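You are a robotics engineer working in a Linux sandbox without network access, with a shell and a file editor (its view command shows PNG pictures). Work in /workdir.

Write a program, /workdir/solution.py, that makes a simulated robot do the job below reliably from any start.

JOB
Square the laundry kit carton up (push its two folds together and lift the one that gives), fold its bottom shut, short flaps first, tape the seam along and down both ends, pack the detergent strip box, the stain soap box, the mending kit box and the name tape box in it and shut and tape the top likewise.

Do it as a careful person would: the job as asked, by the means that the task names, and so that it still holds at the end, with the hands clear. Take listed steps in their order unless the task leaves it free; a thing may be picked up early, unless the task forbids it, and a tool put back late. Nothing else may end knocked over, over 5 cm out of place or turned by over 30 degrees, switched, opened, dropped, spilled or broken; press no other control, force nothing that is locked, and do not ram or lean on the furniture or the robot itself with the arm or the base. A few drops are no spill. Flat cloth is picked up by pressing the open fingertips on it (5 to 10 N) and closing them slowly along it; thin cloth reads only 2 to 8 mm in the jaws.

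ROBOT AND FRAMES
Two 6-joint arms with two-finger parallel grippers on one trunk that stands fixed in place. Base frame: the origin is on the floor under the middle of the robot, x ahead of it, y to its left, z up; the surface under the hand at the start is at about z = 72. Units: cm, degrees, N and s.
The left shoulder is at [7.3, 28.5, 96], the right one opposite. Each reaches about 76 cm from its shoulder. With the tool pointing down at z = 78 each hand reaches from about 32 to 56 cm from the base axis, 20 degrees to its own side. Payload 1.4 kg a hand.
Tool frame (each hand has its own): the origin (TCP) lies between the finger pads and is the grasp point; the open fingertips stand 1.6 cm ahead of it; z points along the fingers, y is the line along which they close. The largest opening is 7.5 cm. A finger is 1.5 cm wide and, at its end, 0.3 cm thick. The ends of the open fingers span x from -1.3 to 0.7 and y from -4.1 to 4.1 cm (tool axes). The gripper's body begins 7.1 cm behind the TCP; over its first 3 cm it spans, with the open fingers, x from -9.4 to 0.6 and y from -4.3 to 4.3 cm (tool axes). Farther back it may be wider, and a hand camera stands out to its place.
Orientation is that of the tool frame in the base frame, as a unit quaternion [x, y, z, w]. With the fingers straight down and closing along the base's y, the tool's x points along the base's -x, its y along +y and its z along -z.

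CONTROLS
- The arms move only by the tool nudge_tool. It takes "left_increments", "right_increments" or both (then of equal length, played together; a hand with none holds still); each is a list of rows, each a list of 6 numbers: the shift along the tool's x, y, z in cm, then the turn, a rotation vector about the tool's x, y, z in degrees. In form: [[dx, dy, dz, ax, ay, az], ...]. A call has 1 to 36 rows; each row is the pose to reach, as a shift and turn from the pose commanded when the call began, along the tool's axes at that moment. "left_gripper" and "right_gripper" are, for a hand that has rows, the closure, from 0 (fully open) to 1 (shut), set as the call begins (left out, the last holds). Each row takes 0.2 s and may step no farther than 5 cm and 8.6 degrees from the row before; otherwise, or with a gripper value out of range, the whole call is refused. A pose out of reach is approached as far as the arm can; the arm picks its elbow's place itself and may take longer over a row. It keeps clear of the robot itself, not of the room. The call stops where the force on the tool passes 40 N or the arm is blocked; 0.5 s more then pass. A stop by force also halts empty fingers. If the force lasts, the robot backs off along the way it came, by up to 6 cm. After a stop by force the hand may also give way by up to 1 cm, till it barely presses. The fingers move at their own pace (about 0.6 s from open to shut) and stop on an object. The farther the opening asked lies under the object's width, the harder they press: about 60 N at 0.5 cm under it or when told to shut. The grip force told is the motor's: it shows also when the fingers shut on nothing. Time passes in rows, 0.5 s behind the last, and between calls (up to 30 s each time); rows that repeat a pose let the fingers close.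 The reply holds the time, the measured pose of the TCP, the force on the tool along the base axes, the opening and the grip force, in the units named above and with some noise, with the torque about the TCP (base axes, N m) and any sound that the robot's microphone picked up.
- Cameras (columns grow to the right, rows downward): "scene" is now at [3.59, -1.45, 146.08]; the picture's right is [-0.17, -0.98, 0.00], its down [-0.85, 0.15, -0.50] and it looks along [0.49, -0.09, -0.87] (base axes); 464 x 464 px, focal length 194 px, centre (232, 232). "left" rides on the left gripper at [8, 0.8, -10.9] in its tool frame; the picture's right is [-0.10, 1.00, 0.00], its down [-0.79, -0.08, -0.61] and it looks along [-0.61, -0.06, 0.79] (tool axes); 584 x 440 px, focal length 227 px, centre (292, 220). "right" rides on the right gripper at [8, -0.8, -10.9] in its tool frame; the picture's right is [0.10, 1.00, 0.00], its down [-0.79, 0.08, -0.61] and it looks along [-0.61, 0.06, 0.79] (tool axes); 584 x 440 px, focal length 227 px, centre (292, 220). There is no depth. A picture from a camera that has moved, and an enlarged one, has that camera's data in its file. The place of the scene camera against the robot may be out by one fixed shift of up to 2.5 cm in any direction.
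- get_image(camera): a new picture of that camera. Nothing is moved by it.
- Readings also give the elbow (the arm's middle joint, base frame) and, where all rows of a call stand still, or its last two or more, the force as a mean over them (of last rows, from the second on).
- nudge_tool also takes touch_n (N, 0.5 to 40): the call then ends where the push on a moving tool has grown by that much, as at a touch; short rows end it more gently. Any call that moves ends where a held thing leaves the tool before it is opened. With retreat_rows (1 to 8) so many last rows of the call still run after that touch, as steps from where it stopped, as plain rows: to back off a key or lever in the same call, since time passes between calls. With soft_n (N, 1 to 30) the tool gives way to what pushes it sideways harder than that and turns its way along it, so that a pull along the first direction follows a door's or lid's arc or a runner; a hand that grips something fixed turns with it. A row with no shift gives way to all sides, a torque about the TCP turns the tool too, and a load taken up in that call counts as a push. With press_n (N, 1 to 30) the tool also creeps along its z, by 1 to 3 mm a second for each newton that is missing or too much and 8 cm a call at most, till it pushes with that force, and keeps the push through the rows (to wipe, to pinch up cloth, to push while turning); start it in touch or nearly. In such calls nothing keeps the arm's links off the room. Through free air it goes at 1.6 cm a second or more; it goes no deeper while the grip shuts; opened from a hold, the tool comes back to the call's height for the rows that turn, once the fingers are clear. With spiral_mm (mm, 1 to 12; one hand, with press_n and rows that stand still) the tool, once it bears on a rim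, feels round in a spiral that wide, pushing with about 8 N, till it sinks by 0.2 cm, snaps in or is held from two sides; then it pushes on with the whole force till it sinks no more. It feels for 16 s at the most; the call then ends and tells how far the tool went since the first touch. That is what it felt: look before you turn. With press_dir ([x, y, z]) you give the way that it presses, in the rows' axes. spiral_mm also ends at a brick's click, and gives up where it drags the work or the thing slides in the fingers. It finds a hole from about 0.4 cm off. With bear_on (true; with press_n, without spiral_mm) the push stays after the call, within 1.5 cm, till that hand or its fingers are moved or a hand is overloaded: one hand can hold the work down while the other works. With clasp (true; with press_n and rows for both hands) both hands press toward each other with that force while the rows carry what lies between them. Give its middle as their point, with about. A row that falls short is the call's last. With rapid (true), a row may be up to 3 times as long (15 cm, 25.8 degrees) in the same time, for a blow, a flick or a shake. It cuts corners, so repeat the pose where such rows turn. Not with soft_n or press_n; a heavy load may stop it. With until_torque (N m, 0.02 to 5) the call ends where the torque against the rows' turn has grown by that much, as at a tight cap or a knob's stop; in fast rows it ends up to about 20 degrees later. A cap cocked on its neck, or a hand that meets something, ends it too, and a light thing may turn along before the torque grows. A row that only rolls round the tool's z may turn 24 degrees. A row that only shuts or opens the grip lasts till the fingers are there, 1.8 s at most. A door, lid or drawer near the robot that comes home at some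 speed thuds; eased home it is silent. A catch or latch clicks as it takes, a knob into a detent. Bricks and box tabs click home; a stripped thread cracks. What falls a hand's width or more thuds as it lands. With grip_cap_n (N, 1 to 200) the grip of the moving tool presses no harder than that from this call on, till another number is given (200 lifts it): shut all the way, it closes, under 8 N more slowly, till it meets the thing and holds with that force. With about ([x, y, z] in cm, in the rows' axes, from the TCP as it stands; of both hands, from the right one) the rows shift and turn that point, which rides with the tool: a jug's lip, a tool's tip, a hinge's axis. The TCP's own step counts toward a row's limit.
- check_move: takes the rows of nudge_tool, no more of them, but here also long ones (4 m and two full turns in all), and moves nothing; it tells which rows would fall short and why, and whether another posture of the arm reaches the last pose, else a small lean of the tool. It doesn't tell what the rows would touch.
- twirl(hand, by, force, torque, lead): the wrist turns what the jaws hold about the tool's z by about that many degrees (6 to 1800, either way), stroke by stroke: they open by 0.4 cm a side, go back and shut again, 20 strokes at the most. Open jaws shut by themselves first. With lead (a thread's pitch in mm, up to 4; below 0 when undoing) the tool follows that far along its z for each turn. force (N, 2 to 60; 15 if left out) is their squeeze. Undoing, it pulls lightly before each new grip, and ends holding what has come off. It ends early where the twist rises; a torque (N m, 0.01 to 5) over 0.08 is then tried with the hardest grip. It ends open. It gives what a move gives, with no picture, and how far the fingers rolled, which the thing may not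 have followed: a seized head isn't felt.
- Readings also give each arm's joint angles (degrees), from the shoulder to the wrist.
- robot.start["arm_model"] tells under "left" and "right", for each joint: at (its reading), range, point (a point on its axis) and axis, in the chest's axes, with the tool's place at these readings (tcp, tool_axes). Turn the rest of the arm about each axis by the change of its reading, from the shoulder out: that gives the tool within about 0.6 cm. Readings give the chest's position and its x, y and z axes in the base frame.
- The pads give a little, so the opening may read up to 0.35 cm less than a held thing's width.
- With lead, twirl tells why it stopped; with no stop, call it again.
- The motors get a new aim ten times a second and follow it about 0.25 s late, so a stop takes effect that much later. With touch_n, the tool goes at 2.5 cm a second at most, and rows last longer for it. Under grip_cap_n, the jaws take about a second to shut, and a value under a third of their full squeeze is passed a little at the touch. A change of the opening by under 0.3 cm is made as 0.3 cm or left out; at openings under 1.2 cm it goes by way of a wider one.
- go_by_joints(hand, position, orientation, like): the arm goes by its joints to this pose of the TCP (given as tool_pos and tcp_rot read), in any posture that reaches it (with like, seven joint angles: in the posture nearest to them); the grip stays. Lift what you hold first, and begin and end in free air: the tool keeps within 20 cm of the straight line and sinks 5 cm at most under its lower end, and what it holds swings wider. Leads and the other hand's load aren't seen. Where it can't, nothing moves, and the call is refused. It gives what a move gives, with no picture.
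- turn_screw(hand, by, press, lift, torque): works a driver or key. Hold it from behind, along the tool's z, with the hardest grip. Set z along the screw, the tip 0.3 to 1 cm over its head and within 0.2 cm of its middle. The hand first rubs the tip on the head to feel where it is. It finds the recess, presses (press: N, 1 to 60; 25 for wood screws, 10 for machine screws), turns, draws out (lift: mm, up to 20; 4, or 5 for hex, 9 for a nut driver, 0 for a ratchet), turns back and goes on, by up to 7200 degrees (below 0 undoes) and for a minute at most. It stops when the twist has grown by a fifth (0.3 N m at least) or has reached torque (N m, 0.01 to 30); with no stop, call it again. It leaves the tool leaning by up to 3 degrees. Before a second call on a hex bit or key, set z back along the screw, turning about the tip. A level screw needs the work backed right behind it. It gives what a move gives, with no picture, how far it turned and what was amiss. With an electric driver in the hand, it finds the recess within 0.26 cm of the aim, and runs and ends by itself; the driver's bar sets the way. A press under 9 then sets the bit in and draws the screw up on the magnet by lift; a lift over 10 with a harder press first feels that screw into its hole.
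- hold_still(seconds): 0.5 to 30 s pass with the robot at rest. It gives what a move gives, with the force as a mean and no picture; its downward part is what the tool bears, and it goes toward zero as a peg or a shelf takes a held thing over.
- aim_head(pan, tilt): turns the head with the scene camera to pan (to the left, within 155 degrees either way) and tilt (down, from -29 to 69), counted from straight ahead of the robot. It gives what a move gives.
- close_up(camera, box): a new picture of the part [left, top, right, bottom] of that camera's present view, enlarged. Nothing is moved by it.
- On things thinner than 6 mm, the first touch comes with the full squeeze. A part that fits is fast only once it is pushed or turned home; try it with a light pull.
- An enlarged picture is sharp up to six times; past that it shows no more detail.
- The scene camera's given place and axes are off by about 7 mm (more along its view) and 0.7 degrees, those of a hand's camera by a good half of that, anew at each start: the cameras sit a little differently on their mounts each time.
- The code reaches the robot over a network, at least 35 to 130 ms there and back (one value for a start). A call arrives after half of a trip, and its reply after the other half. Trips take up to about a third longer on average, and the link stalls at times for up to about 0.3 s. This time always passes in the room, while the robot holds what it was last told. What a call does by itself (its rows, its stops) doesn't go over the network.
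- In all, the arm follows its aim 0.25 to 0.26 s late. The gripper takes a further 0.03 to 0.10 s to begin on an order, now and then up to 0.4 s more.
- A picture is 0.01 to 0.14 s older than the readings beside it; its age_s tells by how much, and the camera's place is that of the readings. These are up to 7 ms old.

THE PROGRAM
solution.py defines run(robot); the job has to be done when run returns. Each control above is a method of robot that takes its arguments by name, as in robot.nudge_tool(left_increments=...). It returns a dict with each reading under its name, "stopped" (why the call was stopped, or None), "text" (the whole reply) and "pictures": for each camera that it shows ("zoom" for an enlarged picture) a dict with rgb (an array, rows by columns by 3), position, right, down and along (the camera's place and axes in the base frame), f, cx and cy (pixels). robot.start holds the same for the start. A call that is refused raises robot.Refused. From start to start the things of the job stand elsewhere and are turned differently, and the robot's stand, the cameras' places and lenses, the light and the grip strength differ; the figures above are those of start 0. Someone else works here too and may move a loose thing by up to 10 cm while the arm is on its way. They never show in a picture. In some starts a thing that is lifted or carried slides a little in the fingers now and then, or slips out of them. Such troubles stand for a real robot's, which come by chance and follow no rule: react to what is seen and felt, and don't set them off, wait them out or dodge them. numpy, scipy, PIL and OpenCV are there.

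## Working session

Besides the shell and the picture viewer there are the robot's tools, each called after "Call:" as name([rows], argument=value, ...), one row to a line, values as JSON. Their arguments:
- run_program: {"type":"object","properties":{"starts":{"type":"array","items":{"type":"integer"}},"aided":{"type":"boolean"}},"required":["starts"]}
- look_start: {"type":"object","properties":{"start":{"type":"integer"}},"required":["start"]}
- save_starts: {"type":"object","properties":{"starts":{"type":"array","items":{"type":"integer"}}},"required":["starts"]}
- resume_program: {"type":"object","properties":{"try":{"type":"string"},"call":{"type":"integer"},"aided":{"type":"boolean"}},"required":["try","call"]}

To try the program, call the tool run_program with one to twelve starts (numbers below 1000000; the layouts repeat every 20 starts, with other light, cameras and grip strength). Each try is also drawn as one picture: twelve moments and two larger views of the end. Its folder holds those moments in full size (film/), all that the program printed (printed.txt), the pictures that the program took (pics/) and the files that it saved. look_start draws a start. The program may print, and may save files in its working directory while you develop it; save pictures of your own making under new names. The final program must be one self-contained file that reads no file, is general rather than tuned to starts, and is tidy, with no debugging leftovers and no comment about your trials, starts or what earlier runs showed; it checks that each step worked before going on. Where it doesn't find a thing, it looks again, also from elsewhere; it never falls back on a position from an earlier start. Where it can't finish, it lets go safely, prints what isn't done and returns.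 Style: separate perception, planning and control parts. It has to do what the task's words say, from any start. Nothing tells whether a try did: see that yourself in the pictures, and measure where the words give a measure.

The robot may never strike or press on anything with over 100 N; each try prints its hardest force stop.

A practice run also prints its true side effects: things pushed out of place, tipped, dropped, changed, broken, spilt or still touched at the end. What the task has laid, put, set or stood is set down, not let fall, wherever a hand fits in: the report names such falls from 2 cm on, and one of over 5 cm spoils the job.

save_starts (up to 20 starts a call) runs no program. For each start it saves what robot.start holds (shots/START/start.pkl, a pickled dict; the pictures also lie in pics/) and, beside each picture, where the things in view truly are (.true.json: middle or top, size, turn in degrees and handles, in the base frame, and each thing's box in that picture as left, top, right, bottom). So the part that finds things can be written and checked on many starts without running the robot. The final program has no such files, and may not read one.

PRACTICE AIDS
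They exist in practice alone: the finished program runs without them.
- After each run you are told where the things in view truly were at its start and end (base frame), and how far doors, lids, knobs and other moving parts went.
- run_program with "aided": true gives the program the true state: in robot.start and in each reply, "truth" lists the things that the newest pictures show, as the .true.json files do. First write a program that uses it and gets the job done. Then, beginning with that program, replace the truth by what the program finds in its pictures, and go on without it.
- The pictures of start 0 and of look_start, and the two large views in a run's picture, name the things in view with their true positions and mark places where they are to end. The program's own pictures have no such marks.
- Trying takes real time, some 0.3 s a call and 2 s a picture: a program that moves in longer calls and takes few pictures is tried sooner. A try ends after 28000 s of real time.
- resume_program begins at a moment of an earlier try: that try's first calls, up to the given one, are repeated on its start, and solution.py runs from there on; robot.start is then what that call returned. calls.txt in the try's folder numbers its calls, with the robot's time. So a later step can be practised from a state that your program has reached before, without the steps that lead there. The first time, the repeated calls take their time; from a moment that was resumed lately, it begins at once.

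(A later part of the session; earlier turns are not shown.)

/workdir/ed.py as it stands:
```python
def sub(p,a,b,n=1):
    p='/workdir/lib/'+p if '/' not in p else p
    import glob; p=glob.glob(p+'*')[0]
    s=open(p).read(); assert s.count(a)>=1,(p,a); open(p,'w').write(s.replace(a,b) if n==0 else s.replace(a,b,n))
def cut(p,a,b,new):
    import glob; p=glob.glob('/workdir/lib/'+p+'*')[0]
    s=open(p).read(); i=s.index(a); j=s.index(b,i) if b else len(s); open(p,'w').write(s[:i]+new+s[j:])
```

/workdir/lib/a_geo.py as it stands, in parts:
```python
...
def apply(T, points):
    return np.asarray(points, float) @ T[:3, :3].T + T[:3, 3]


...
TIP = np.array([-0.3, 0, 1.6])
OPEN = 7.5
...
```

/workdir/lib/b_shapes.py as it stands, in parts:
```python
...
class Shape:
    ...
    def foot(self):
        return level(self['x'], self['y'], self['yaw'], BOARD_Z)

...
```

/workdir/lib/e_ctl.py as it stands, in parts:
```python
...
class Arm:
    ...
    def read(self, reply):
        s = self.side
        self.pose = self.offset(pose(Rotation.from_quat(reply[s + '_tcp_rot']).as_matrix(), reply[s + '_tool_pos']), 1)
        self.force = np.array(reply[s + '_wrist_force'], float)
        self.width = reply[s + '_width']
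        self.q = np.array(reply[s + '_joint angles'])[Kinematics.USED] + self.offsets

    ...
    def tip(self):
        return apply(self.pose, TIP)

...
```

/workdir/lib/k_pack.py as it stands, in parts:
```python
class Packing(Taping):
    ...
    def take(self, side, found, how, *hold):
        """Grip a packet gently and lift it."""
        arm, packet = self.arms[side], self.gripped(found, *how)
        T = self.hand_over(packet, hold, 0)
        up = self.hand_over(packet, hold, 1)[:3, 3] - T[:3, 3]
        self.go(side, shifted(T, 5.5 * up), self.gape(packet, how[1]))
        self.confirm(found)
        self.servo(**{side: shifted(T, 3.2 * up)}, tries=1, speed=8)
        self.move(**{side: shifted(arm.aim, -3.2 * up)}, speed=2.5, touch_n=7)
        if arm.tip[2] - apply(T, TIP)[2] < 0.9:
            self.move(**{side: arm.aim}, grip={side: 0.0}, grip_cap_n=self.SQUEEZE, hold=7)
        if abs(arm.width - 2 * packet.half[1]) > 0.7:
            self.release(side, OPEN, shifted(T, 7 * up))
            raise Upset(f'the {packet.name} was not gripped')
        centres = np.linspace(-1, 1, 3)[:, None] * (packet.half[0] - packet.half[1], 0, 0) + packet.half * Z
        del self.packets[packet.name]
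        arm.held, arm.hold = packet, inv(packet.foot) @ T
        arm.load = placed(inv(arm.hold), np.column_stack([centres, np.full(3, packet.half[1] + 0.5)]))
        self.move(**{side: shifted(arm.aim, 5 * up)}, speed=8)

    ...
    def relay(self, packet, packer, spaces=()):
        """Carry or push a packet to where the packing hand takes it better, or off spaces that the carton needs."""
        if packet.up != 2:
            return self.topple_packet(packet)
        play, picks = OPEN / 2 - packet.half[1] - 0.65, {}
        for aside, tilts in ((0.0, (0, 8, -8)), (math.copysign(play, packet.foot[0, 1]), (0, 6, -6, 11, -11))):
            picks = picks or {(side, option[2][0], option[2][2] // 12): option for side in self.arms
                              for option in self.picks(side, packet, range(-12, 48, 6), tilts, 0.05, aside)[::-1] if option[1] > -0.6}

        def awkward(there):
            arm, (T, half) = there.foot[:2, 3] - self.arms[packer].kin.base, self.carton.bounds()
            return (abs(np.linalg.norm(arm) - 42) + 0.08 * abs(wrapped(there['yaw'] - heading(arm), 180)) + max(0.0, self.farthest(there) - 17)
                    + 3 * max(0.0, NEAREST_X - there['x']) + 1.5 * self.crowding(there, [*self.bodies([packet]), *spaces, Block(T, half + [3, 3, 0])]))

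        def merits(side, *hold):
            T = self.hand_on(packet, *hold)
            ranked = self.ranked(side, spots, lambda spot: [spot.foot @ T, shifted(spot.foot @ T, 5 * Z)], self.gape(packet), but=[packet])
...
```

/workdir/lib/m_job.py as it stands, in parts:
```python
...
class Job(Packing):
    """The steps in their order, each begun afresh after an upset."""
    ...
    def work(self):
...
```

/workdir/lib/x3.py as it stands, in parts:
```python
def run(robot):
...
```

```bash
cd /workdir; cat > e1.py <<'EOF'
from ed import *
sub('k_','''        play, picks = OPEN / 2 - packet.half[1] - 0.65, {}
        for aside, tilts in ((0.0, (0, 8, -8)), (math.copysign(play, packet.foot[0, 1]), (0, 6, -6, 11, -11))):
            picks = picks or {(side, option[2][0], option[2][2] // 12): option for side in self.arms
                              for option in self.picks(side, packet, range(-12, 48, 6), tilts, 0.05, aside)[::-1] if option[1] > -0.6}
''','''        outward, picks = np.sign(packet.foot[0, 1]) * max(0.0, OPEN / 2 - packet.half[1] - (0.7, 1.2, 0.5)[self.upsets % 3]), {}
        for aside, tilt, least in ((0.0, 8, -0.6), (outward, 11, -0.4), (outward, 14, -1.2)):
            picks = picks or {(side, option[2][0], option[2][2] // 12): option for side in self.arms
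                              for option in self.picks(side, packet, range(-12, 48, 6), (0, tilt, -tilt), 0.05, aside)[::-1] if option[1] > least}
''')
sub('k_',"if arm.tip[2] - apply(T, TIP)[2] < 0.9:","if arm.tip[2] - apply(T, TIP)[2] < 1.2:")
EOF
python3 e1.py; ./mkj; cat > mkf <<'EOF'
#!/usr/bin/env python3
import glob, re, sys
text = ''.join(open(f).read() for f in sorted(glob.glob('/workdir/lib/[a-m]_*.py')))
drop = re.compile(r"\s*print\(('  |round\(lag\[2\]|self\.left\.force\.round)")
text = ''.join(line for line in text.splitlines(True) if not drop.match(line))
head = open('/workdir/head.txt').read()
open(sys.argv[1], 'w').write(head + text + '\n\ndef run(robot):\n    Job(robot).work()\n')
EOF
chmod +x mkf; cat > head.txt <<'EOF'
"""Square up a flat carton, fold and tape its bottom, pack four boxes in it, and fold and tape its top.

The parts, in their order: geometry, models of the things, perception, planning, control, the work cell, skills, the job.
"""
EOF
./mkf final.py; grep -n "print(" final.py; python3 -m pyflakes final.py 2>&1 | head; wc final.py
```

```text
2875:                print(f'{upset}; trying again')
2893:                    print(upset)
2948:            print(f'Stopped: {failure}. Not done: ' + '; '.join(name for name, _ in self.steps) + '.')
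python3.13: No module named pyflakes
  2954  20183 164438 final.py
```

Call:
run_program(starts=[20,40,49,41], aided=true)

```text
start 20: the program ran to its end; ended at 504 s after 274 calls; force stops 0; side effects: none; picture: runs/147_start20/film.png
truly, at the start (base frame, cm): laundry kit carton middle [34.5, -21.4, 73.1], turned -137.0 degrees; detergent strip box middle [51.0, -18.0, 74.3], turned -47.0 degrees; laundry kit carton inside top [31.5, -18.1, 80.7], turned -137.0 degrees; stain soap box middle [59.0, -6.1, 74.4], turned 102.0 degrees; mending kit box middle [43.9, -6.5, 74.0], turned 53.0 degrees; name tape box middle [51.1, 6.4, 74.1], turned 61.0 degrees; laundry kit carton left bottom flap middle [31.3, -12.8, 73.7], turned to 0.0 degrees (shut 90.0, open 0.0); laundry kit carton front bottom flap middle [28.4, -14.9, 73.1], turned to 0.0 degrees (shut 90.0, open 0.0); laundry kit carton back wall middle [23.6, -31.6, 74.0], turned to 178.0 degrees (shut 90.0, open 0.0); black work board middle [29.0, -27.9, 72.4], turned -137.0 degrees; laundry kit carton back top flap middle [29.7, -38.1, 74.0], turned to 0.0 degrees (shut 90.0, open 0.0); laundry kit carton back bottom flap middle [17.5, -25.2, 74.0], turned to 0.0 degrees (shut 90.0, open 0.0); laundry kit carton left wall middle [37.1, -19.0, 73.7], turned to 2.0 degrees (shut 90.0, open 0.0); laundry kit carton front top flap middle [40.6, -27.8, 73.1], turned to 0.0 degrees (shut 90.0, open 0.0); laundry kit carton left top flap middle [42.9, -25.1, 73.7], turned to 0.0 degrees (shut 90.0, open 0.0); carton leaflet middle [55.5, -48.4, 85.3], turned -142.0 degrees
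truly, at the end (base frame, cm): laundry kit carton middle [34.0, -12.0, 73.1], turned -90.0 degrees; detergent strip box middle [57.4, -17.9, 74.3], turned 90.0 degrees; laundry kit carton inside top [29.6, -12.0, 80.7], turned -90.0 degrees; stain soap box middle [59.4, -6.4, 74.4], turned 99.0 degrees; mending kit box middle [44.2, 4.1, 74.0], turned 126.0 degrees; name tape box middle [51.7, 6.1, 74.1], turned 60.0 degrees; laundry kit carton back wall middle [34.0, -27.0, 74.0], turned to 178.0 degrees (shut 90.0, open 0.0); laundry kit carton back bottom flap middle [25.1, -26.9, 74.0], turned to 0.1 degrees (shut 90.0, open 0.0); black work board middle [29.5, -28.2, 72.4], turned -137.0 degrees; laundry kit carton back top flap middle [42.8, -27.0, 74.0], turned to 0.2 degrees (shut 90.0, open 0.0); carton leaflet middle [55.5, -48.4, 85.3], turned -142.0 degrees; laundry kit carton left bottom flap middle [25.6, -8.5, 73.7], turned to 0.0 degrees (shut 90.0, open 0.0); laundry kit carton left wall middle [34.0, -8.5, 73.7], turned to 2.0 degrees (shut 90.0, open 0.0); laundry kit carton front bottom flap middle [25.1, -12.0, 73.1], turned to 0.1 degrees (shut 90.0, open 0.0); laundry kit carton front top flap middle [42.9, -12.0, 73.1], turned to 0.5 degrees (shut 90.0, open 0.0); red tape gun middle [5.4, -50.7, 75.8], turned -47.0 degrees
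truly, parts that move: laundry kit carton left bottom flap turns from 90 (shut) to 0 (open) degrees: 0 at the start, 0 to 0 on the way, 0 at the end; laundry kit carton front bottom flap turns from 90 (shut) to 0 (open) degrees: 0 at the start, 0 to 0.1 on the way, 0.1 at the end; laundry kit carton back wall turns from 90 (shut) to 0 (open) degrees: 178 at the start, 177.9 to 178 on the way, 178 at the end; laundry kit carton back top flap turns from 90 (shut) to 0 (open) degrees: 0 at the start, 0 to 0.4 on the way, 0.2 at the end; laundry kit carton back bottom flap turns from 90 (shut) to 0 (open) degrees: 0 at the start, 0 to 0.1 on the way, 0.1 at the end; laundry kit carton left wall turns from 90 (shut) to 0 (open) degrees: 2 at the start, 2 to 2.2 on the way, 2 at the end; laundry kit carton front top flap turns from 90 (shut) to 0 (open) degrees: 0 at the start, 0 to 0.5 on the way, 0.5 at the end; laundry kit carton left top flap turns from 90 (shut) to 0 (open) degrees: 0 at the start, -0.1 to 0.4 on the way, -0.1 at the end
#273 501s square | 33,-20/88 2,0,0,0,0 
Stopped: the carton is not squared up. Not done: square the carton up; stand it on its top flaps; fold the bottom shut; tape the bottom; turn the cart

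start 40: the program ran to its end; ended at 550 s after 312 calls; force stops 0; side effects: none; picture: runs/147_start40/film.png
truly, at the start (base frame, cm): detergent strip box middle [51.0, -18.0, 74.3], turned -47.0 degrees; laundry kit carton inside top [31.5, -18.1, 80.7], turned -137.0 degrees; stain soap box middle [59.0, -6.1, 74.4], turned 102.0 degrees; mending kit box middle [43.9, -6.5, 74.0], turned 53.0 degrees; name tape box middle [51.1, 6.4, 74.1], turned 61.0 degrees; laundry kit carton left bottom flap middle [31.3, -12.8, 73.7], turned to 0.0 degrees (shut 90.0, open 0.0); laundry kit carton back wall middle [23.6, -31.6, 74.0], turned to 178.0 degrees (shut 90.0, open 0.0); black work board middle [29.0, -27.9, 72.4], turned -137.0 degrees; laundry kit carton front bottom flap middle [28.4, -14.9, 73.1], turned to 0.0 degrees (shut 90.0, open 0.0); laundry kit carton back top flap middle [29.7, -38.1, 74.0], turned to 0.0 degrees (shut 90.0, open 0.0); laundry kit carton back bottom flap middle [17.5, -25.2, 74.0], turned to 0.0 degrees (shut 90.0, open 0.0); laundry kit carton left wall middle [37.1, -19.0, 73.7], turned to 2.0 degrees (shut 90.0, open 0.0); laundry kit carton front top flap middle [40.6, -27.8, 73.1], turned to 0.0 degrees (shut 90.0, open 0.0); laundry kit carton left top flap middle [42.9, -25.2, 73.7], turned to 0.0 degrees (shut 90.0, open 0.0); carton leaflet middle [55.5, -48.5, 85.3], turned -142.0 degrees; red tape gun middle [5.2, -50.7, 75.8], turned -47.0 degrees
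truly, at the end (base frame, cm): laundry kit carton middle [35.9, -9.6, 73.1], turned -90.0 degrees; detergent strip box middle [57.0, -18.5, 74.3], turned 33.0 degrees; laundry kit carton inside top [31.4, -9.6, 80.7], turned -90.0 degrees; stain soap box middle [59.0, -6.2, 74.4], turned 101.0 degrees; mending kit box middle [46.0, 5.5, 74.0], turned 158.0 degrees; name tape box middle [53.4, 10.0, 74.1], turned 47.0 degrees; laundry kit carton right bottom flap middle [27.5, -28.2, 73.3], turned to -0.1 degrees (shut 90.0, open 0.0); laundry kit carton back bottom flap middle [27.1, -24.6, 74.0], turned to 0.1 degrees (shut 90.0, open 0.0); black work board middle [29.2, -28.0, 72.4], turned -137.0 degrees; laundry kit carton right wall middle [36.0, -28.1, 73.3], turned to 2.0 degrees (shut 90.0, open 0.0); laundry kit carton back wall middle [36.0, -24.6, 74.0], turned to 178.0 degrees (shut 90.0, open 0.0); laundry kit carton back top flap middle [44.9, -24.5, 74.0], turned to 0.3 degrees (shut 90.0, open 0.0); laundry kit carton left bottom flap middle [27.3, -6.1, 73.7], turned to 0.1 degrees (shut 90.0, open 0.0); laundry kit carton front bottom flap middle [27.0, -9.7, 73.1], turned to 0.0 degrees (shut 90.0, open 0.0); laundry kit carton left wall middle [35.8, -6.1, 73.7], turned to 2.0 degrees (shut 90.0, open 0.0); red tape gun middle [5.3, -50.8, 75.8], turned -47.0 degrees
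truly, parts that move: laundry kit carton left bottom flap turns from 90 (shut) to 0 (open) degrees: 0 at the start, 0 to 0.1 on the way, 0.1 at the end; laundry kit carton back wall turns from 90 (shut) to 0 (open) degrees: 178 at the start, 177.8 to 178 on the way, 178 at the end; laundry kit carton front bottom flap turns from 90 (shut) to 0 (open) degrees: 0 at the start, 0 to 0 on the way, 0 at the end; laundry kit carton back top flap turns from 90 (shut) to 0 (open) degrees: 0 at the start, 0 to 0.4 on the way, 0.3 at the end; laundry kit carton back bottom flap turns from 90 (shut) to 0 (open) degrees: 0 at the start, 0 to 0.1 on the way, 0.1 at the end; laundry kit carton left wall turns from 90 (shut) to 0 (open) degrees: 2 at the start, 2 to 2.2 on the way, 2 at the end; laundry kit carton front top flap turns from 90 (shut) to 0 (open) degrees: 0 at the start, 0 to 0.2 on the way, 0.2 at the end; laundry kit carton left top flap turns from 90 (shut) to 0 (open) degrees: 0 at the start, 0 to 0.4 on the way, 0.1 at the end
#311 548s square | 36,-17/88 1,0,0,0,0 
Stopped: the carton is not squared up. Not done: square the carton up; stand it on its top flaps; fold the bottom shut; tape the bottom; turn the cart

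start 49: the program ran to its end; ended at 2028 s after 997 calls; force stops 1, the hardest at 43 N; side effects: none; picture: runs/147_start49/film.png
truly, at the start (base frame, cm): detergent strip box middle [61.3, -19.2, 74.3], turned -7.0 degrees; laundry kit carton inside top [32.6, -18.3, 80.7], turned -135.0 degrees; stain soap box middle [55.6, 2.4, 74.4], turned -75.0 degrees; mending kit box middle [40.7, -3.8, 74.0], turned 131.0 degrees; name tape box middle [45.0, 4.0, 74.1], turned -138.0 degrees; laundry kit carton back top flap middle [31.5, -38.3, 74.0], turned to 0.0 degrees (shut 90.0, open 0.0); laundry kit carton front top flap middle [42.1, -27.7, 73.1], turned to 0.0 degrees (shut 90.0, open 0.0); laundry kit carton back wall middle [25.2, -32.1, 74.0], turned to 178.0 degrees (shut 90.0, open 0.0); black work board middle [30.5, -28.2, 72.4], turned -135.0 degrees; laundry kit carton left top flap middle [44.3, -25.0, 73.7], turned to 0.0 degrees (shut 90.0, open 0.0); laundry kit carton left wall middle [38.3, -19.0, 73.7], turned to 2.0 degrees (shut 90.0, open 0.0); laundry kit carton left bottom flap middle [32.3, -13.0, 73.7], turned to 0.0 degrees (shut 90.0, open 0.0); carton leaflet middle [50.9, -55.5, 85.3], turned -144.0 degrees; laundry kit carton front bottom flap middle [29.5, -15.2, 73.1], turned to 0.0 degrees (shut 90.0, open 0.0); laundry kit carton back bottom flap middle [18.9, -25.8, 74.0], turned to 0.0 degrees (shut 90.0, open 0.0); laundry kit carton right bottom flap middle [16.7, -28.6, 73.3], turned to -0.0 degrees (shut 90.0, open 0.0)
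truly, at the end (base frame, cm): laundry kit carton middle [31.6, -16.9, 78.1], turned 115.0 degrees; laundry kit carton left top flap middle [41.4, -20.2, 82.3], turned to 97.8 degrees (shut 90.0, open 0.0); laundry kit carton left wall middle [43.2, -23.5, 78.1], turned to 87.5 degrees (shut 90.0, open 0.0); black work board middle [30.6, -28.2, 72.4], turned -135.0 degrees; laundry kit carton front top flap middle [35.1, -15.3, 83.2], turned to 90.2 degrees (shut 90.0, open 0.0); laundry kit carton right top flap middle [35.5, -6.6, 82.8], turned to 90.0 degrees (shut 90.0, open 0.0); laundry kit carton right wall middle [33.7, -3.2, 78.1], turned to 87.5 degrees (shut 90.0, open 0.0); laundry kit carton back top flap middle [41.8, -11.5, 83.2], turned to 90.3 degrees (shut 90.0, open 0.0); laundry kit carton front bottom flap middle [35.1, -15.3, 73.1], turned to 90.0 degrees (shut 90.0, open 0.0); carton leaflet middle [50.9, -55.5, 85.3], turned -144.0 degrees; laundry kit carton back wall middle [45.3, -9.9, 78.1], turned to 92.5 degrees (shut 90.0, open 0.0); red tape gun middle [8.2, -52.2, 75.8], turned -25.0 degrees
truly, parts that move: laundry kit carton back top flap turns from 90 (shut) to 0 (open) degrees: 0 at the start, -42 to 90.3 on the way, 90.3 at the end; laundry kit carton front top flap turns from 90 (shut) to 0 (open) degrees: 0 at the start, -34.2 to 90.5 on the way, 90.2 at the end; laundry kit carton back wall turns from 90 (shut) to 0 (open) degrees: 178 at the start, 45.5 to 178 on the way, 92.5 at the end; laundry kit carton left top flap turns from 90 (shut) to 0 (open) degrees: 0 at the start, -57 to 161.6 on the way, 97.8 at the end; laundry kit carton left wall turns from 90 (shut) to 0 (open) degrees: 2 at the start, 2 to 134.5 on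 the way, 87.5 at the end; laundry kit carton left bottom flap turns from 90 (shut) to 0 (open) degrees: 0 at the start, 0 to 163.8 on the way, 96.3 at the end; laundry kit carton front bottom flap turns from 90 (shut) to 0 (open) degrees: 0 at the start, -39.3 to 90.6 on the way, 90 at the end; laundry kit carton back bottom flap turns from 90 (shut) to 0 (open) degrees: 0 at the start, -36.4 to 90.6 on the way, 90 at the end
  width 2.33 [ 1. -2. 19.]
#997 2028s finish 38,-13,78/-64 | 39,-13/-65 90,90,90,90,90

start 41: the program ran to its end; ended at 1737 s after 860 calls; force stops 0; side effects: none; picture: runs/147_start41/film.png
truly, at the start (base frame, cm): laundry kit carton middle [29.7, -7.3, 73.1], turned -92.0 degrees; detergent strip box middle [41.5, 12.1, 74.3], turned -155.0 degrees; laundry kit carton inside top [25.3, -7.2, 80.7], turned -92.0 degrees; stain soap box middle [26.5, 25.6, 74.4], turned -90.0 degrees; mending kit box middle [29.8, 14.7, 74.0], turned -103.0 degrees; name tape box middle [19.8, 24.6, 74.1], turned 100.0 degrees; laundry kit carton left wall middle [29.8, -3.8, 73.7], turned to 2.0 degrees (shut 90.0, open 0.0); laundry kit carton left top flap middle [38.3, -4.1, 73.7], turned to 0.0 degrees (shut 90.0, open 0.0); laundry kit carton front top flap middle [38.6, -7.6, 73.1], turned to 0.0 degrees (shut 90.0, open 0.0); laundry kit carton left bottom flap middle [21.3, -3.5, 73.7], turned to 0.0 degrees (shut 90.0, open 0.0); black work board middle [30.4, -15.9, 72.4], turned -92.0 degrees; laundry kit carton front bottom flap middle [20.8, -7.0, 73.1], turned to 0.0 degrees (shut 90.0, open 0.0); laundry kit carton back wall middle [29.2, -22.3, 74.0], turned to 178.0 degrees (shut 90.0, open 0.0);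 laundry kit carton back top flap middle [38.1, -22.6, 74.0], turned to 0.0 degrees (shut 90.0, open 0.0); laundry kit carton back bottom flap middle [20.4, -22.0, 74.0], turned to 0.0 degrees (shut 90.0, open 0.0); laundry kit carton right wall middle [29.1, -25.8, 73.3], turned to 2.0 degrees (shut 90.0, open 0.0)
truly, at the end (base frame, cm): laundry kit carton middle [27.2, -16.1, 78.1], turned 124.0 degrees; laundry kit carton right top flap middle [29.3, -5.4, 82.8], turned to 90.0 degrees (shut 90.0, open 0.0); laundry kit carton right wall middle [27.0, -2.3, 78.1], turned to 87.5 degrees (shut 90.0, open 0.0); laundry kit carton front top flap middle [30.3, -14.0, 83.2], turned to 90.2 degrees (shut 90.0, open 0.0); laundry kit carton back top flap middle [36.3, -9.1, 83.2], turned to 90.3 degrees (shut 90.0, open 0.0); laundry kit carton back wall middle [39.5, -6.9, 78.1], turned to 92.5 degrees (shut 90.0, open 0.0); laundry kit carton left top flap middle [37.4, -17.7, 82.2], turned to 99.8 degrees (shut 90.0, open 0.0); laundry kit carton front bottom flap middle [30.3, -14.0, 73.1], turned to 90.0 degrees (shut 90.0, open 0.0); black work board middle [30.5, -15.9, 72.4], turned -92.0 degrees; laundry kit carton left wall middle [39.7, -20.7, 78.1], turned to 87.5 degrees (shut 90.0, open 0.0)
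truly, parts that move: laundry kit carton left wall turns from 90 (shut) to 0 (open) degrees: 2 at the start, 2 to 134.5 on the way, 87.5 at the end; laundry kit carton left top flap turns from 90 (shut) to 0 (open) degrees: 0 at the start, -54.5 to 164.5 on the way, 99.8 at the end; laundry kit carton front top flap turns from 90 (shut) to 0 (open) degrees: 0 at the start, -38.4 to 90.6 on the way, 90.2 at the end; laundry kit carton left bottom flap turns from 90 (shut) to 0 (open) degrees: 0 at the start, 0 to 165.1 on the way, 89.7 at the end; laundry kit carton front bottom flap turns from 90 (shut) to 0 (open) degrees: 0 at the start, -38.3 to 90.6 on the way, 90 at the end; laundry kit carton back wall turns from 90 (shut) to 0 (open) degrees: 178 at the start, 45.5 to 178 on the way, 92.5 at the end; laundry kit carton back top flap turns from 90 (shut) to 0 (open) degrees: 0 at the start, -39.2 to 90.3 on the way, 90.3 at the end; laundry kit carton back bottom flap turns from 90 (shut) to 0 (open) degrees: 0 at the start, -37.7 to 90.6 on the way, 90 at the end
  width 2.17 [-2.  0.  0.]
#860 1737s finish 33,-12,78/-55 | 34,-11/-54 90,90,90,90,90
```

```bash
cd /workdir; for s in 20 40; do echo == $s; cut -c1-150 runs/147_start$s/log.txt | tail -n +2 | grep -v "^  stroke\|^-\?[0-9]" | head -60; done
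```

```text
== 20
  relay mendi left 1.0 ((0, 0.0), -2.6, 6, 8) [ 44.   2. -60.]
  relay deter right 1.0 ((0, 0.0), 0, 0, -8) [ 57. -19.  90.]
  shove carto right 3.7 [ 16.8 -12.8   0. ] 4.5 [ 6. 34.  6.] 17.8 15.9
  bring [-1.9  0.9  0. ] 7 (np.float64(-2.7034436080386985), (0, 20, 22), (25, -7))
  shove carto right 0.6 [-18.6 -11.    0. ] 6.5 [-91.  10. -46.] 16.0 9.7
  bring [-3.6  2.5  0. ] 26 (np.float64(-2.1954578521802173), (0, 10, 13), (0, -7))
  shove carto right 3.3 [-18.6 -10.9   0. ] 6.5 [57. 10. 12.] 11.0 4.4
  bring [-5.6  2.8  0. ] 44 (np.float64(0.24090807394042657), (12, 0, 13), (-25, -7))
#106 221s clear_ | 26,-22/85 2,0,0,0,0 
  folds 0.2 (12, 0, 13) (-25, -7)
  push 10 0.06 [2. 7. 0.] [-0. -7. -1.]
  push 10 0.24 [-3.  8.  4.] [-1. -7.  0.]
  push 2 -0.03 [-2.  3. 11.] [ 1. -1.  0.]
  push 27 0.26 [-0. 23. -0.] [ -1. -22.   1.]
  push 27 0.27 [-0. 25.  5.] [ -0. -20.   1.]
  folds 1.7 (12, 0, 13) (12, -7)
  push 10 0.16 [ 1.  8. -1.] [ 0. -8. -0.]
  push 10 0.25 [-3. 10.  6.] [ 0. -6.  1.]
  push 2 -0.38 [-1.  4. 11.] [-0.  0.  1.]
  push 29 -0.01 [-3. 26.  3.] [  1. -23.   2.]
  push 29 -0.0 [-2. 28.  4.] [  2. -22.   1.]
  folds 1.7 (12, 0, 13) (0, 0)
  push 10 0.16 [-0. 10.  1.] [  0. -10.  -1.]
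  push 10 0.2 [-3.  9.  6.] [-1. -6.  1.]
  push 2 -0.06 [-1.  3. 10.] [ 0. -0.  0.]
  push 25 0.15 [-1. 22. -1.] [ -1. -20.  -1.]
  push 25 0.14 [-0. 22.  0.] [  0. -20.   1.]
  folds 2.1 (0, 10, 13) (0, 0)
  push 10 0.09 [-0.  8. -0.] [ 0. -9.  0.]
  push 10 0.06 [-5.  9.  0.] [-0. -6.  0.]
  push 2 -0.23 [-1.  4.  7.] [1. 0. 1.]
  push 30 0.19 [-2. 27. -1.] [  1. -26.   1.]
  push 30 0.19 [-2. 24. -1.] [  1. -23.   1.]
  folds 2.5 (0, 10, 13) (25, 0)
  push 10 0.06 [-2.  9. -1.] [ 1. -7. -1.]
  push 10 0.06 [-3.  9.  2.] [ 0. -6. -1.]
  push 2 -0.26 [-0.  1.  8.] [-1.  0.  1.]
  push 23 0.04 [-0. 18.  4.] [  2. -18.   1.]
  push 23 0.03 [ 0. 18.  4.] [  3. -19.   0.]
  folds 2.3 (0, 10, 13) (-12, 8)
  push 10 0.12 [-2. 10.  1.] [ 1. -7. -1.]
  push 10 0.09 [-3.  9.  2.] [ 0. -6.  0.]
  push 2 -0.14 [-2.  2.  2.] [-1. -0.  0.]
  push 28 0.28 [-2. 25. -2.] [  1. -25.   1.]
  push 28 0.29 [-3. 25. -2.] [  1. -24.   1.]
  folds 2.3 (0, 10, 13) (-12, 8)
  push 10 0.11 [-1. 10.  0.] [ 0. -9. -1.]
  push 10 0.11 [-3.  9.  0.] [-1. -8.  0.]
  push 2 -0.31 [-0.  1. 11.] [-1. -0.  0.]
  push 30 0.06 [-0. 28.  4.] [  1. -26.   1.]
  push 30 0.06 [-1. 28.  3.] [  0. -25.   0.]
#273 501s square | 33,-20/88 2,0,0,0,0 
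Stopped: the carton is not squared up. Not done: square the carton up; stand it on its top flaps; fold the bottom shut; tape the bottom; turn the cart
== 40
  relay mendi left -0.5 ((0, 0.0), -1.3, 6, 8) [ 45.   2. -60.]
  confirm mending kit box 0.71 0.86 [0.7 6. ] 3
the mending kit box was not gripped; trying again
  relay mendi left 0.4 ((0, 0.0), -2.6, 24, 8) [ 45.   2. -60.]
  relay deter right 0.5 ((0, 0.0), 0, 36, -8) [ 57. -19.  30.]
  shove carto right 4.0 [ 14.  -12.8   0. ] 6.5 [49. 22.  4.] 16.4 14.6
  bring [-4.3  0.3  0. ] 13 (np.float64(-2.786540240911977), (0, 10, 30), (25, -7))
  shove carto right 0.9 [-18.6 -11.    0. ] 6.5 [-88.  10.   2.] 15.7 8.3
  bring [-4.2  0.5  0. ] 13 (np.float64(-2.759920711711799), (0, 10, 30), (25, -7))
  shove carto right 1.0 [-18.6 -11.    0. ] 6.5 [-87.  10.   3.] 15.4 8.1
  bring [-5.1  3.3  0. ] 33 (np.float64(-0.8649092038495951), (0, 10, 13), (-12, -7))
  shove carto right 3.0 [-18.6 -10.9   0. ] 2.5 [ 64.  10. -26.] 6.9 5.3
  bring [-5.5  3.3  0. ] 38 (np.float64(-0.6311593106483333), (0, 10, 13), (-12, -7))
#145 276s clear_ | 27,-22/79 3,0,0,0,0 
  folds -0.7 (0, 10, 13) (0, -7)
  push 10 -0.04 [-0. 10.  0.] [-0. -7. -2.]
  push 10 0.0 [-9.  9.  3.] [-1. -3. -0.]
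  folds 1.9 (12, 0, 13) (0, -7)
  push 10 0.07 [-0. 10. -1.] [ 0. -9. -0.]
  push 10 0.09 [-6.  9. -1.] [-1. -7.  0.]
  push 2 -0.25 [-1.  3. 14.] [ 0. -0. -0.]
  push 29 0.07 [-2. 29. 14.] [ -0. -21.   0.]
  push 29 0.06 [-0. 27.  8.] [ -1. -22.   1.]
  folds 2.4 (0, 10, 13) (-12, 0)
  push 10 0.07 [1. 9. 1.] [-0. -9. -0.]
  push 10 0.1 [-5.  8. -0.] [-0. -6.  0.]
  push 2 -0.27 [-3.  2.  2.] [-1. -1.  1.]
  push 25 0.1 [ 1. 21. -2.] [  0. -21.  -1.]
  push 25 0.08 [-1. 22. -0.] [  0. -20.   0.]
  folds 2.5 (0, 10, 13) (0, 0)
  push 10 0.27 [ 1. 10.  4.] [ 1. -9. -1.]
  push 10 0.29 [-4.  9.  4.] [-0. -8.  0.]
  push 2 0.13 [-3.  4. 18.] [-1. -1.  2.]
  push 30 0.5 [ 1. 26. 11.] [  0. -27.   2.]
  push 30 0.49 [ 2. 27.  9.] [  1. -25.   2.]
  folds 2.5 (0, 10, 13) (-12, 8)
  push 10 0.17 [-1. 10.  0.] [ 2. -8. -1.]
  push 10 0.11 [-3.  9. -1.] [-1. -6.  1.]
  push 2 -0.45 [-0.  0.  4.] [-1. -0.  4.]
  push 23 -0.17 [-0. 18. -2.] [  1. -18.   2.]
  push 23 -0.17 [ 0. 18. -2.] [  0. -18.  -1.]
  folds 2.5 (0, 10, 13) (0, 8)
  push 10 0.08 [-1. 10. -0.] [ 0. -8. -1.]
  push 10 0.07 [-5.  9.  1.] [-1. -6.  1.]
  push 2 -0.18 [-2.  1.  3.] [ 1. -0.  2.]
  push 28 0.32 [ 2. 24.  6.] [  1. -26.  -0.]
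  push 28 0.29 [-0. 24.  1.] [  1. -23.   1.]
  folds 2.5 (0, 10, 13) (0, 8)
  push 10 0.01 [ 0.  8. -0.] [ 0. -7. -0.]
  push 10 -0.02 [-5.  8. -0.] [-1. -6. -0.]
  push 2 -0.55 [-1.  1.  8.] [-1. -0.  0.]
  push 30 -0.22 [-3. 28.  1.] [  2. -25.   1.]
  push 30 -0.22 [-3. 27.  1.] [  2. -24.   1.]
#311 548s square | 36,-17/88 1,0,0,0,0 
Stopped: the carton is not squared up. Not done: square the carton up; stand it on its top flaps; fold the bottom shut; tape the bottom; turn the cart
```

```bash
cd /workdir; grep -h -A7 "  folds" runs/14[457]_start{41,42,49,53,50,52}/log.txt 2>/dev/null | grep "folds\|push 2" | cut -c1-120; ls runs/147_start20/film
```

```text
  folds 2.8 (12, 0, 13) (0, -7)
  push 2 -0.06 [-0.  0.  8.] [ 2. -2.  2.]
  push 27 0.23 [ 4. 26. 10.] [  1. -26.  -0.]
  push 27 0.21 [ 2. 25.  9.] [  1. -23.   0.]
  folds 2.5 (0, 10, 13) (0, 15)
  push 2 -0.09 [-1.  1.  6.] [-1. -0.  2.]
  push 29 0.18 [ 1. 26.  7.] [ -1. -26.   1.]
  push 29 0.18 [ 1. 26.  6.] [ -0. -23.   3.]
  folds 2.8 (12, 0, 13) (0, -7)
  push 2 -0.02 [-1.  2.  7.] [-0. -1.  0.]
  push 27 0.24 [ 1. 25.  7.] [  0. -25.  -0.]
  push 27 0.24 [ 1. 25.  8.] [  1. -25.   2.]
  folds 2.5 (0, 10, 13) (0, 15)
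  push 2 -0.15 [ 2.  0. 12.] [-1. -3. -0.]
  push 29 0.13 [ 1. 26.  9.] [  0. -27.   0.]
  push 29 0.13 [ 2. 27.  9.] [  0. -23.   2.]
  folds 2.8 (12, 0, 13) (0, -7)
  push 2 -0.07 [-1.  2.  7.] [ 1. -1.  1.]
  push 27 0.22 [ 1. 26.  8.] [ -1. -25.  -0.]
  push 27 0.22 [ 1. 25.  8.] [  2. -25.   2.]
  folds 2.5 (0, 10, 13) (0, 15)
  push 2 -0.11 [1. 1. 9.] [-1. -0.  1.]
  push 29 0.11 [ 1. 28. 11.] [ -0. -28.   1.]
  push 29 0.11 [ 2. 27. 10.] [ -1. -23.   2.]
  folds 2.5 (0, 10, 13) (0, 15)
  push 2 -0.11 [0. 0. 9.] [-1. -1.  5.]
  push 27 0.11 [ 0. 26.  8.] [ -1. -26.   2.]
  push 27 0.11 [ 0. 26.  7.] [  0. -24.   2.]
  folds 2.5 (0, 10, 13) (0, 15)
  push 2 -0.14 [-2.  1.  9.] [ 0. -0.  4.]
  push 27 0.08 [-2. 25.  6.] [  0. -26.   1.]
  push 27 0.07 [-2. 25.  6.] [ -2. -22.   2.]
  folds 2.0 (0, 10, 22) (-25, -7)
  push 2 0.04 [ 2. -0.  7.] [ 1. -2.  4.]
  push 27 0.24 [11. 22.  8.] [-10. -22.  -1.]
  push 27 0.25 [14. 21.  8.] [-11. -22.   1.]
  folds 2.4 (0, 20, 22) (-25, 0)
  push 2 -0.28 [ 1.  1. 12.] [-1. -1.  1.]
  push 29 -0.09 [14. 26. 13.] [-13. -24.   1.]
  push 29 -0.1 [14. 25. 14.] [-11. -22.   2.]
  folds -0.1 (0, 20, 22) (-25, -7)
  folds 2.2 (0, 20, 22) (-25, -7)
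  folds 2.5 (0, 10, 13) (0, 0)
  push 2 -0.08 [ 0.  3. 10.] [ 1. -2.  4.]
  push 27 0.19 [ 1. 26.  6.] [  2. -26.   0.]
  push 27 0.18 [ 0. 26.  6.] [  0. -22.   3.]
  folds 2.4 (0, 10, 13) (0, 15)
  folds 2.5 (0, 10, 13) (-25, -7)
  push 2 -0.14 [-2.  1. 11.] [-0. -1.  0.]
  push 27 0.06 [ 6. 22. 12.] [ -5. -25.  -1.]
  push 27 0.05 [ 6. 24. 11.] [ -4. -22.   2.]
  folds 2.5 (0, 10, 13) (-12, 8)
  push 2 -0.17 [-2.  3. 13.] [ 0. -1.  0.]
  push 29 0.08 [ 5. 27. 13.] [ -5. -28.   2.]
  push 29 0.08 [ 5. 28. 11.] [ -5. -23.   3.]
  folds 2.5 (0, 10, 22) (0, 0)
  folds 2.5 (0, 10, 22) (0, -7)
  folds 2.3 (0, 10, 13) (0, -7)
  folds 2.5 (0, 10, 22) (0, 0)
  folds 2.5 (0, 10, 22) (0, 0)
  folds 2.5 (0, 10, 13) (0, 8)
  push 2 -0.19 [-1.  1.  5.] [ 0. -0. -0.]
  push 27 0.15 [ 2. 23.  2.] [  0. -23.   1.]
  push 27 0.14 [ 2. 22.  2.] [  1. -23.   2.]
00_0s.png
01_33s.png
02_54s.png
03_90s.png
04_118s.png
05_143s.png
06_186s.png
07_220s.png
08_277s.png
09_349s.png
10_412s.png
11_504s.png
```

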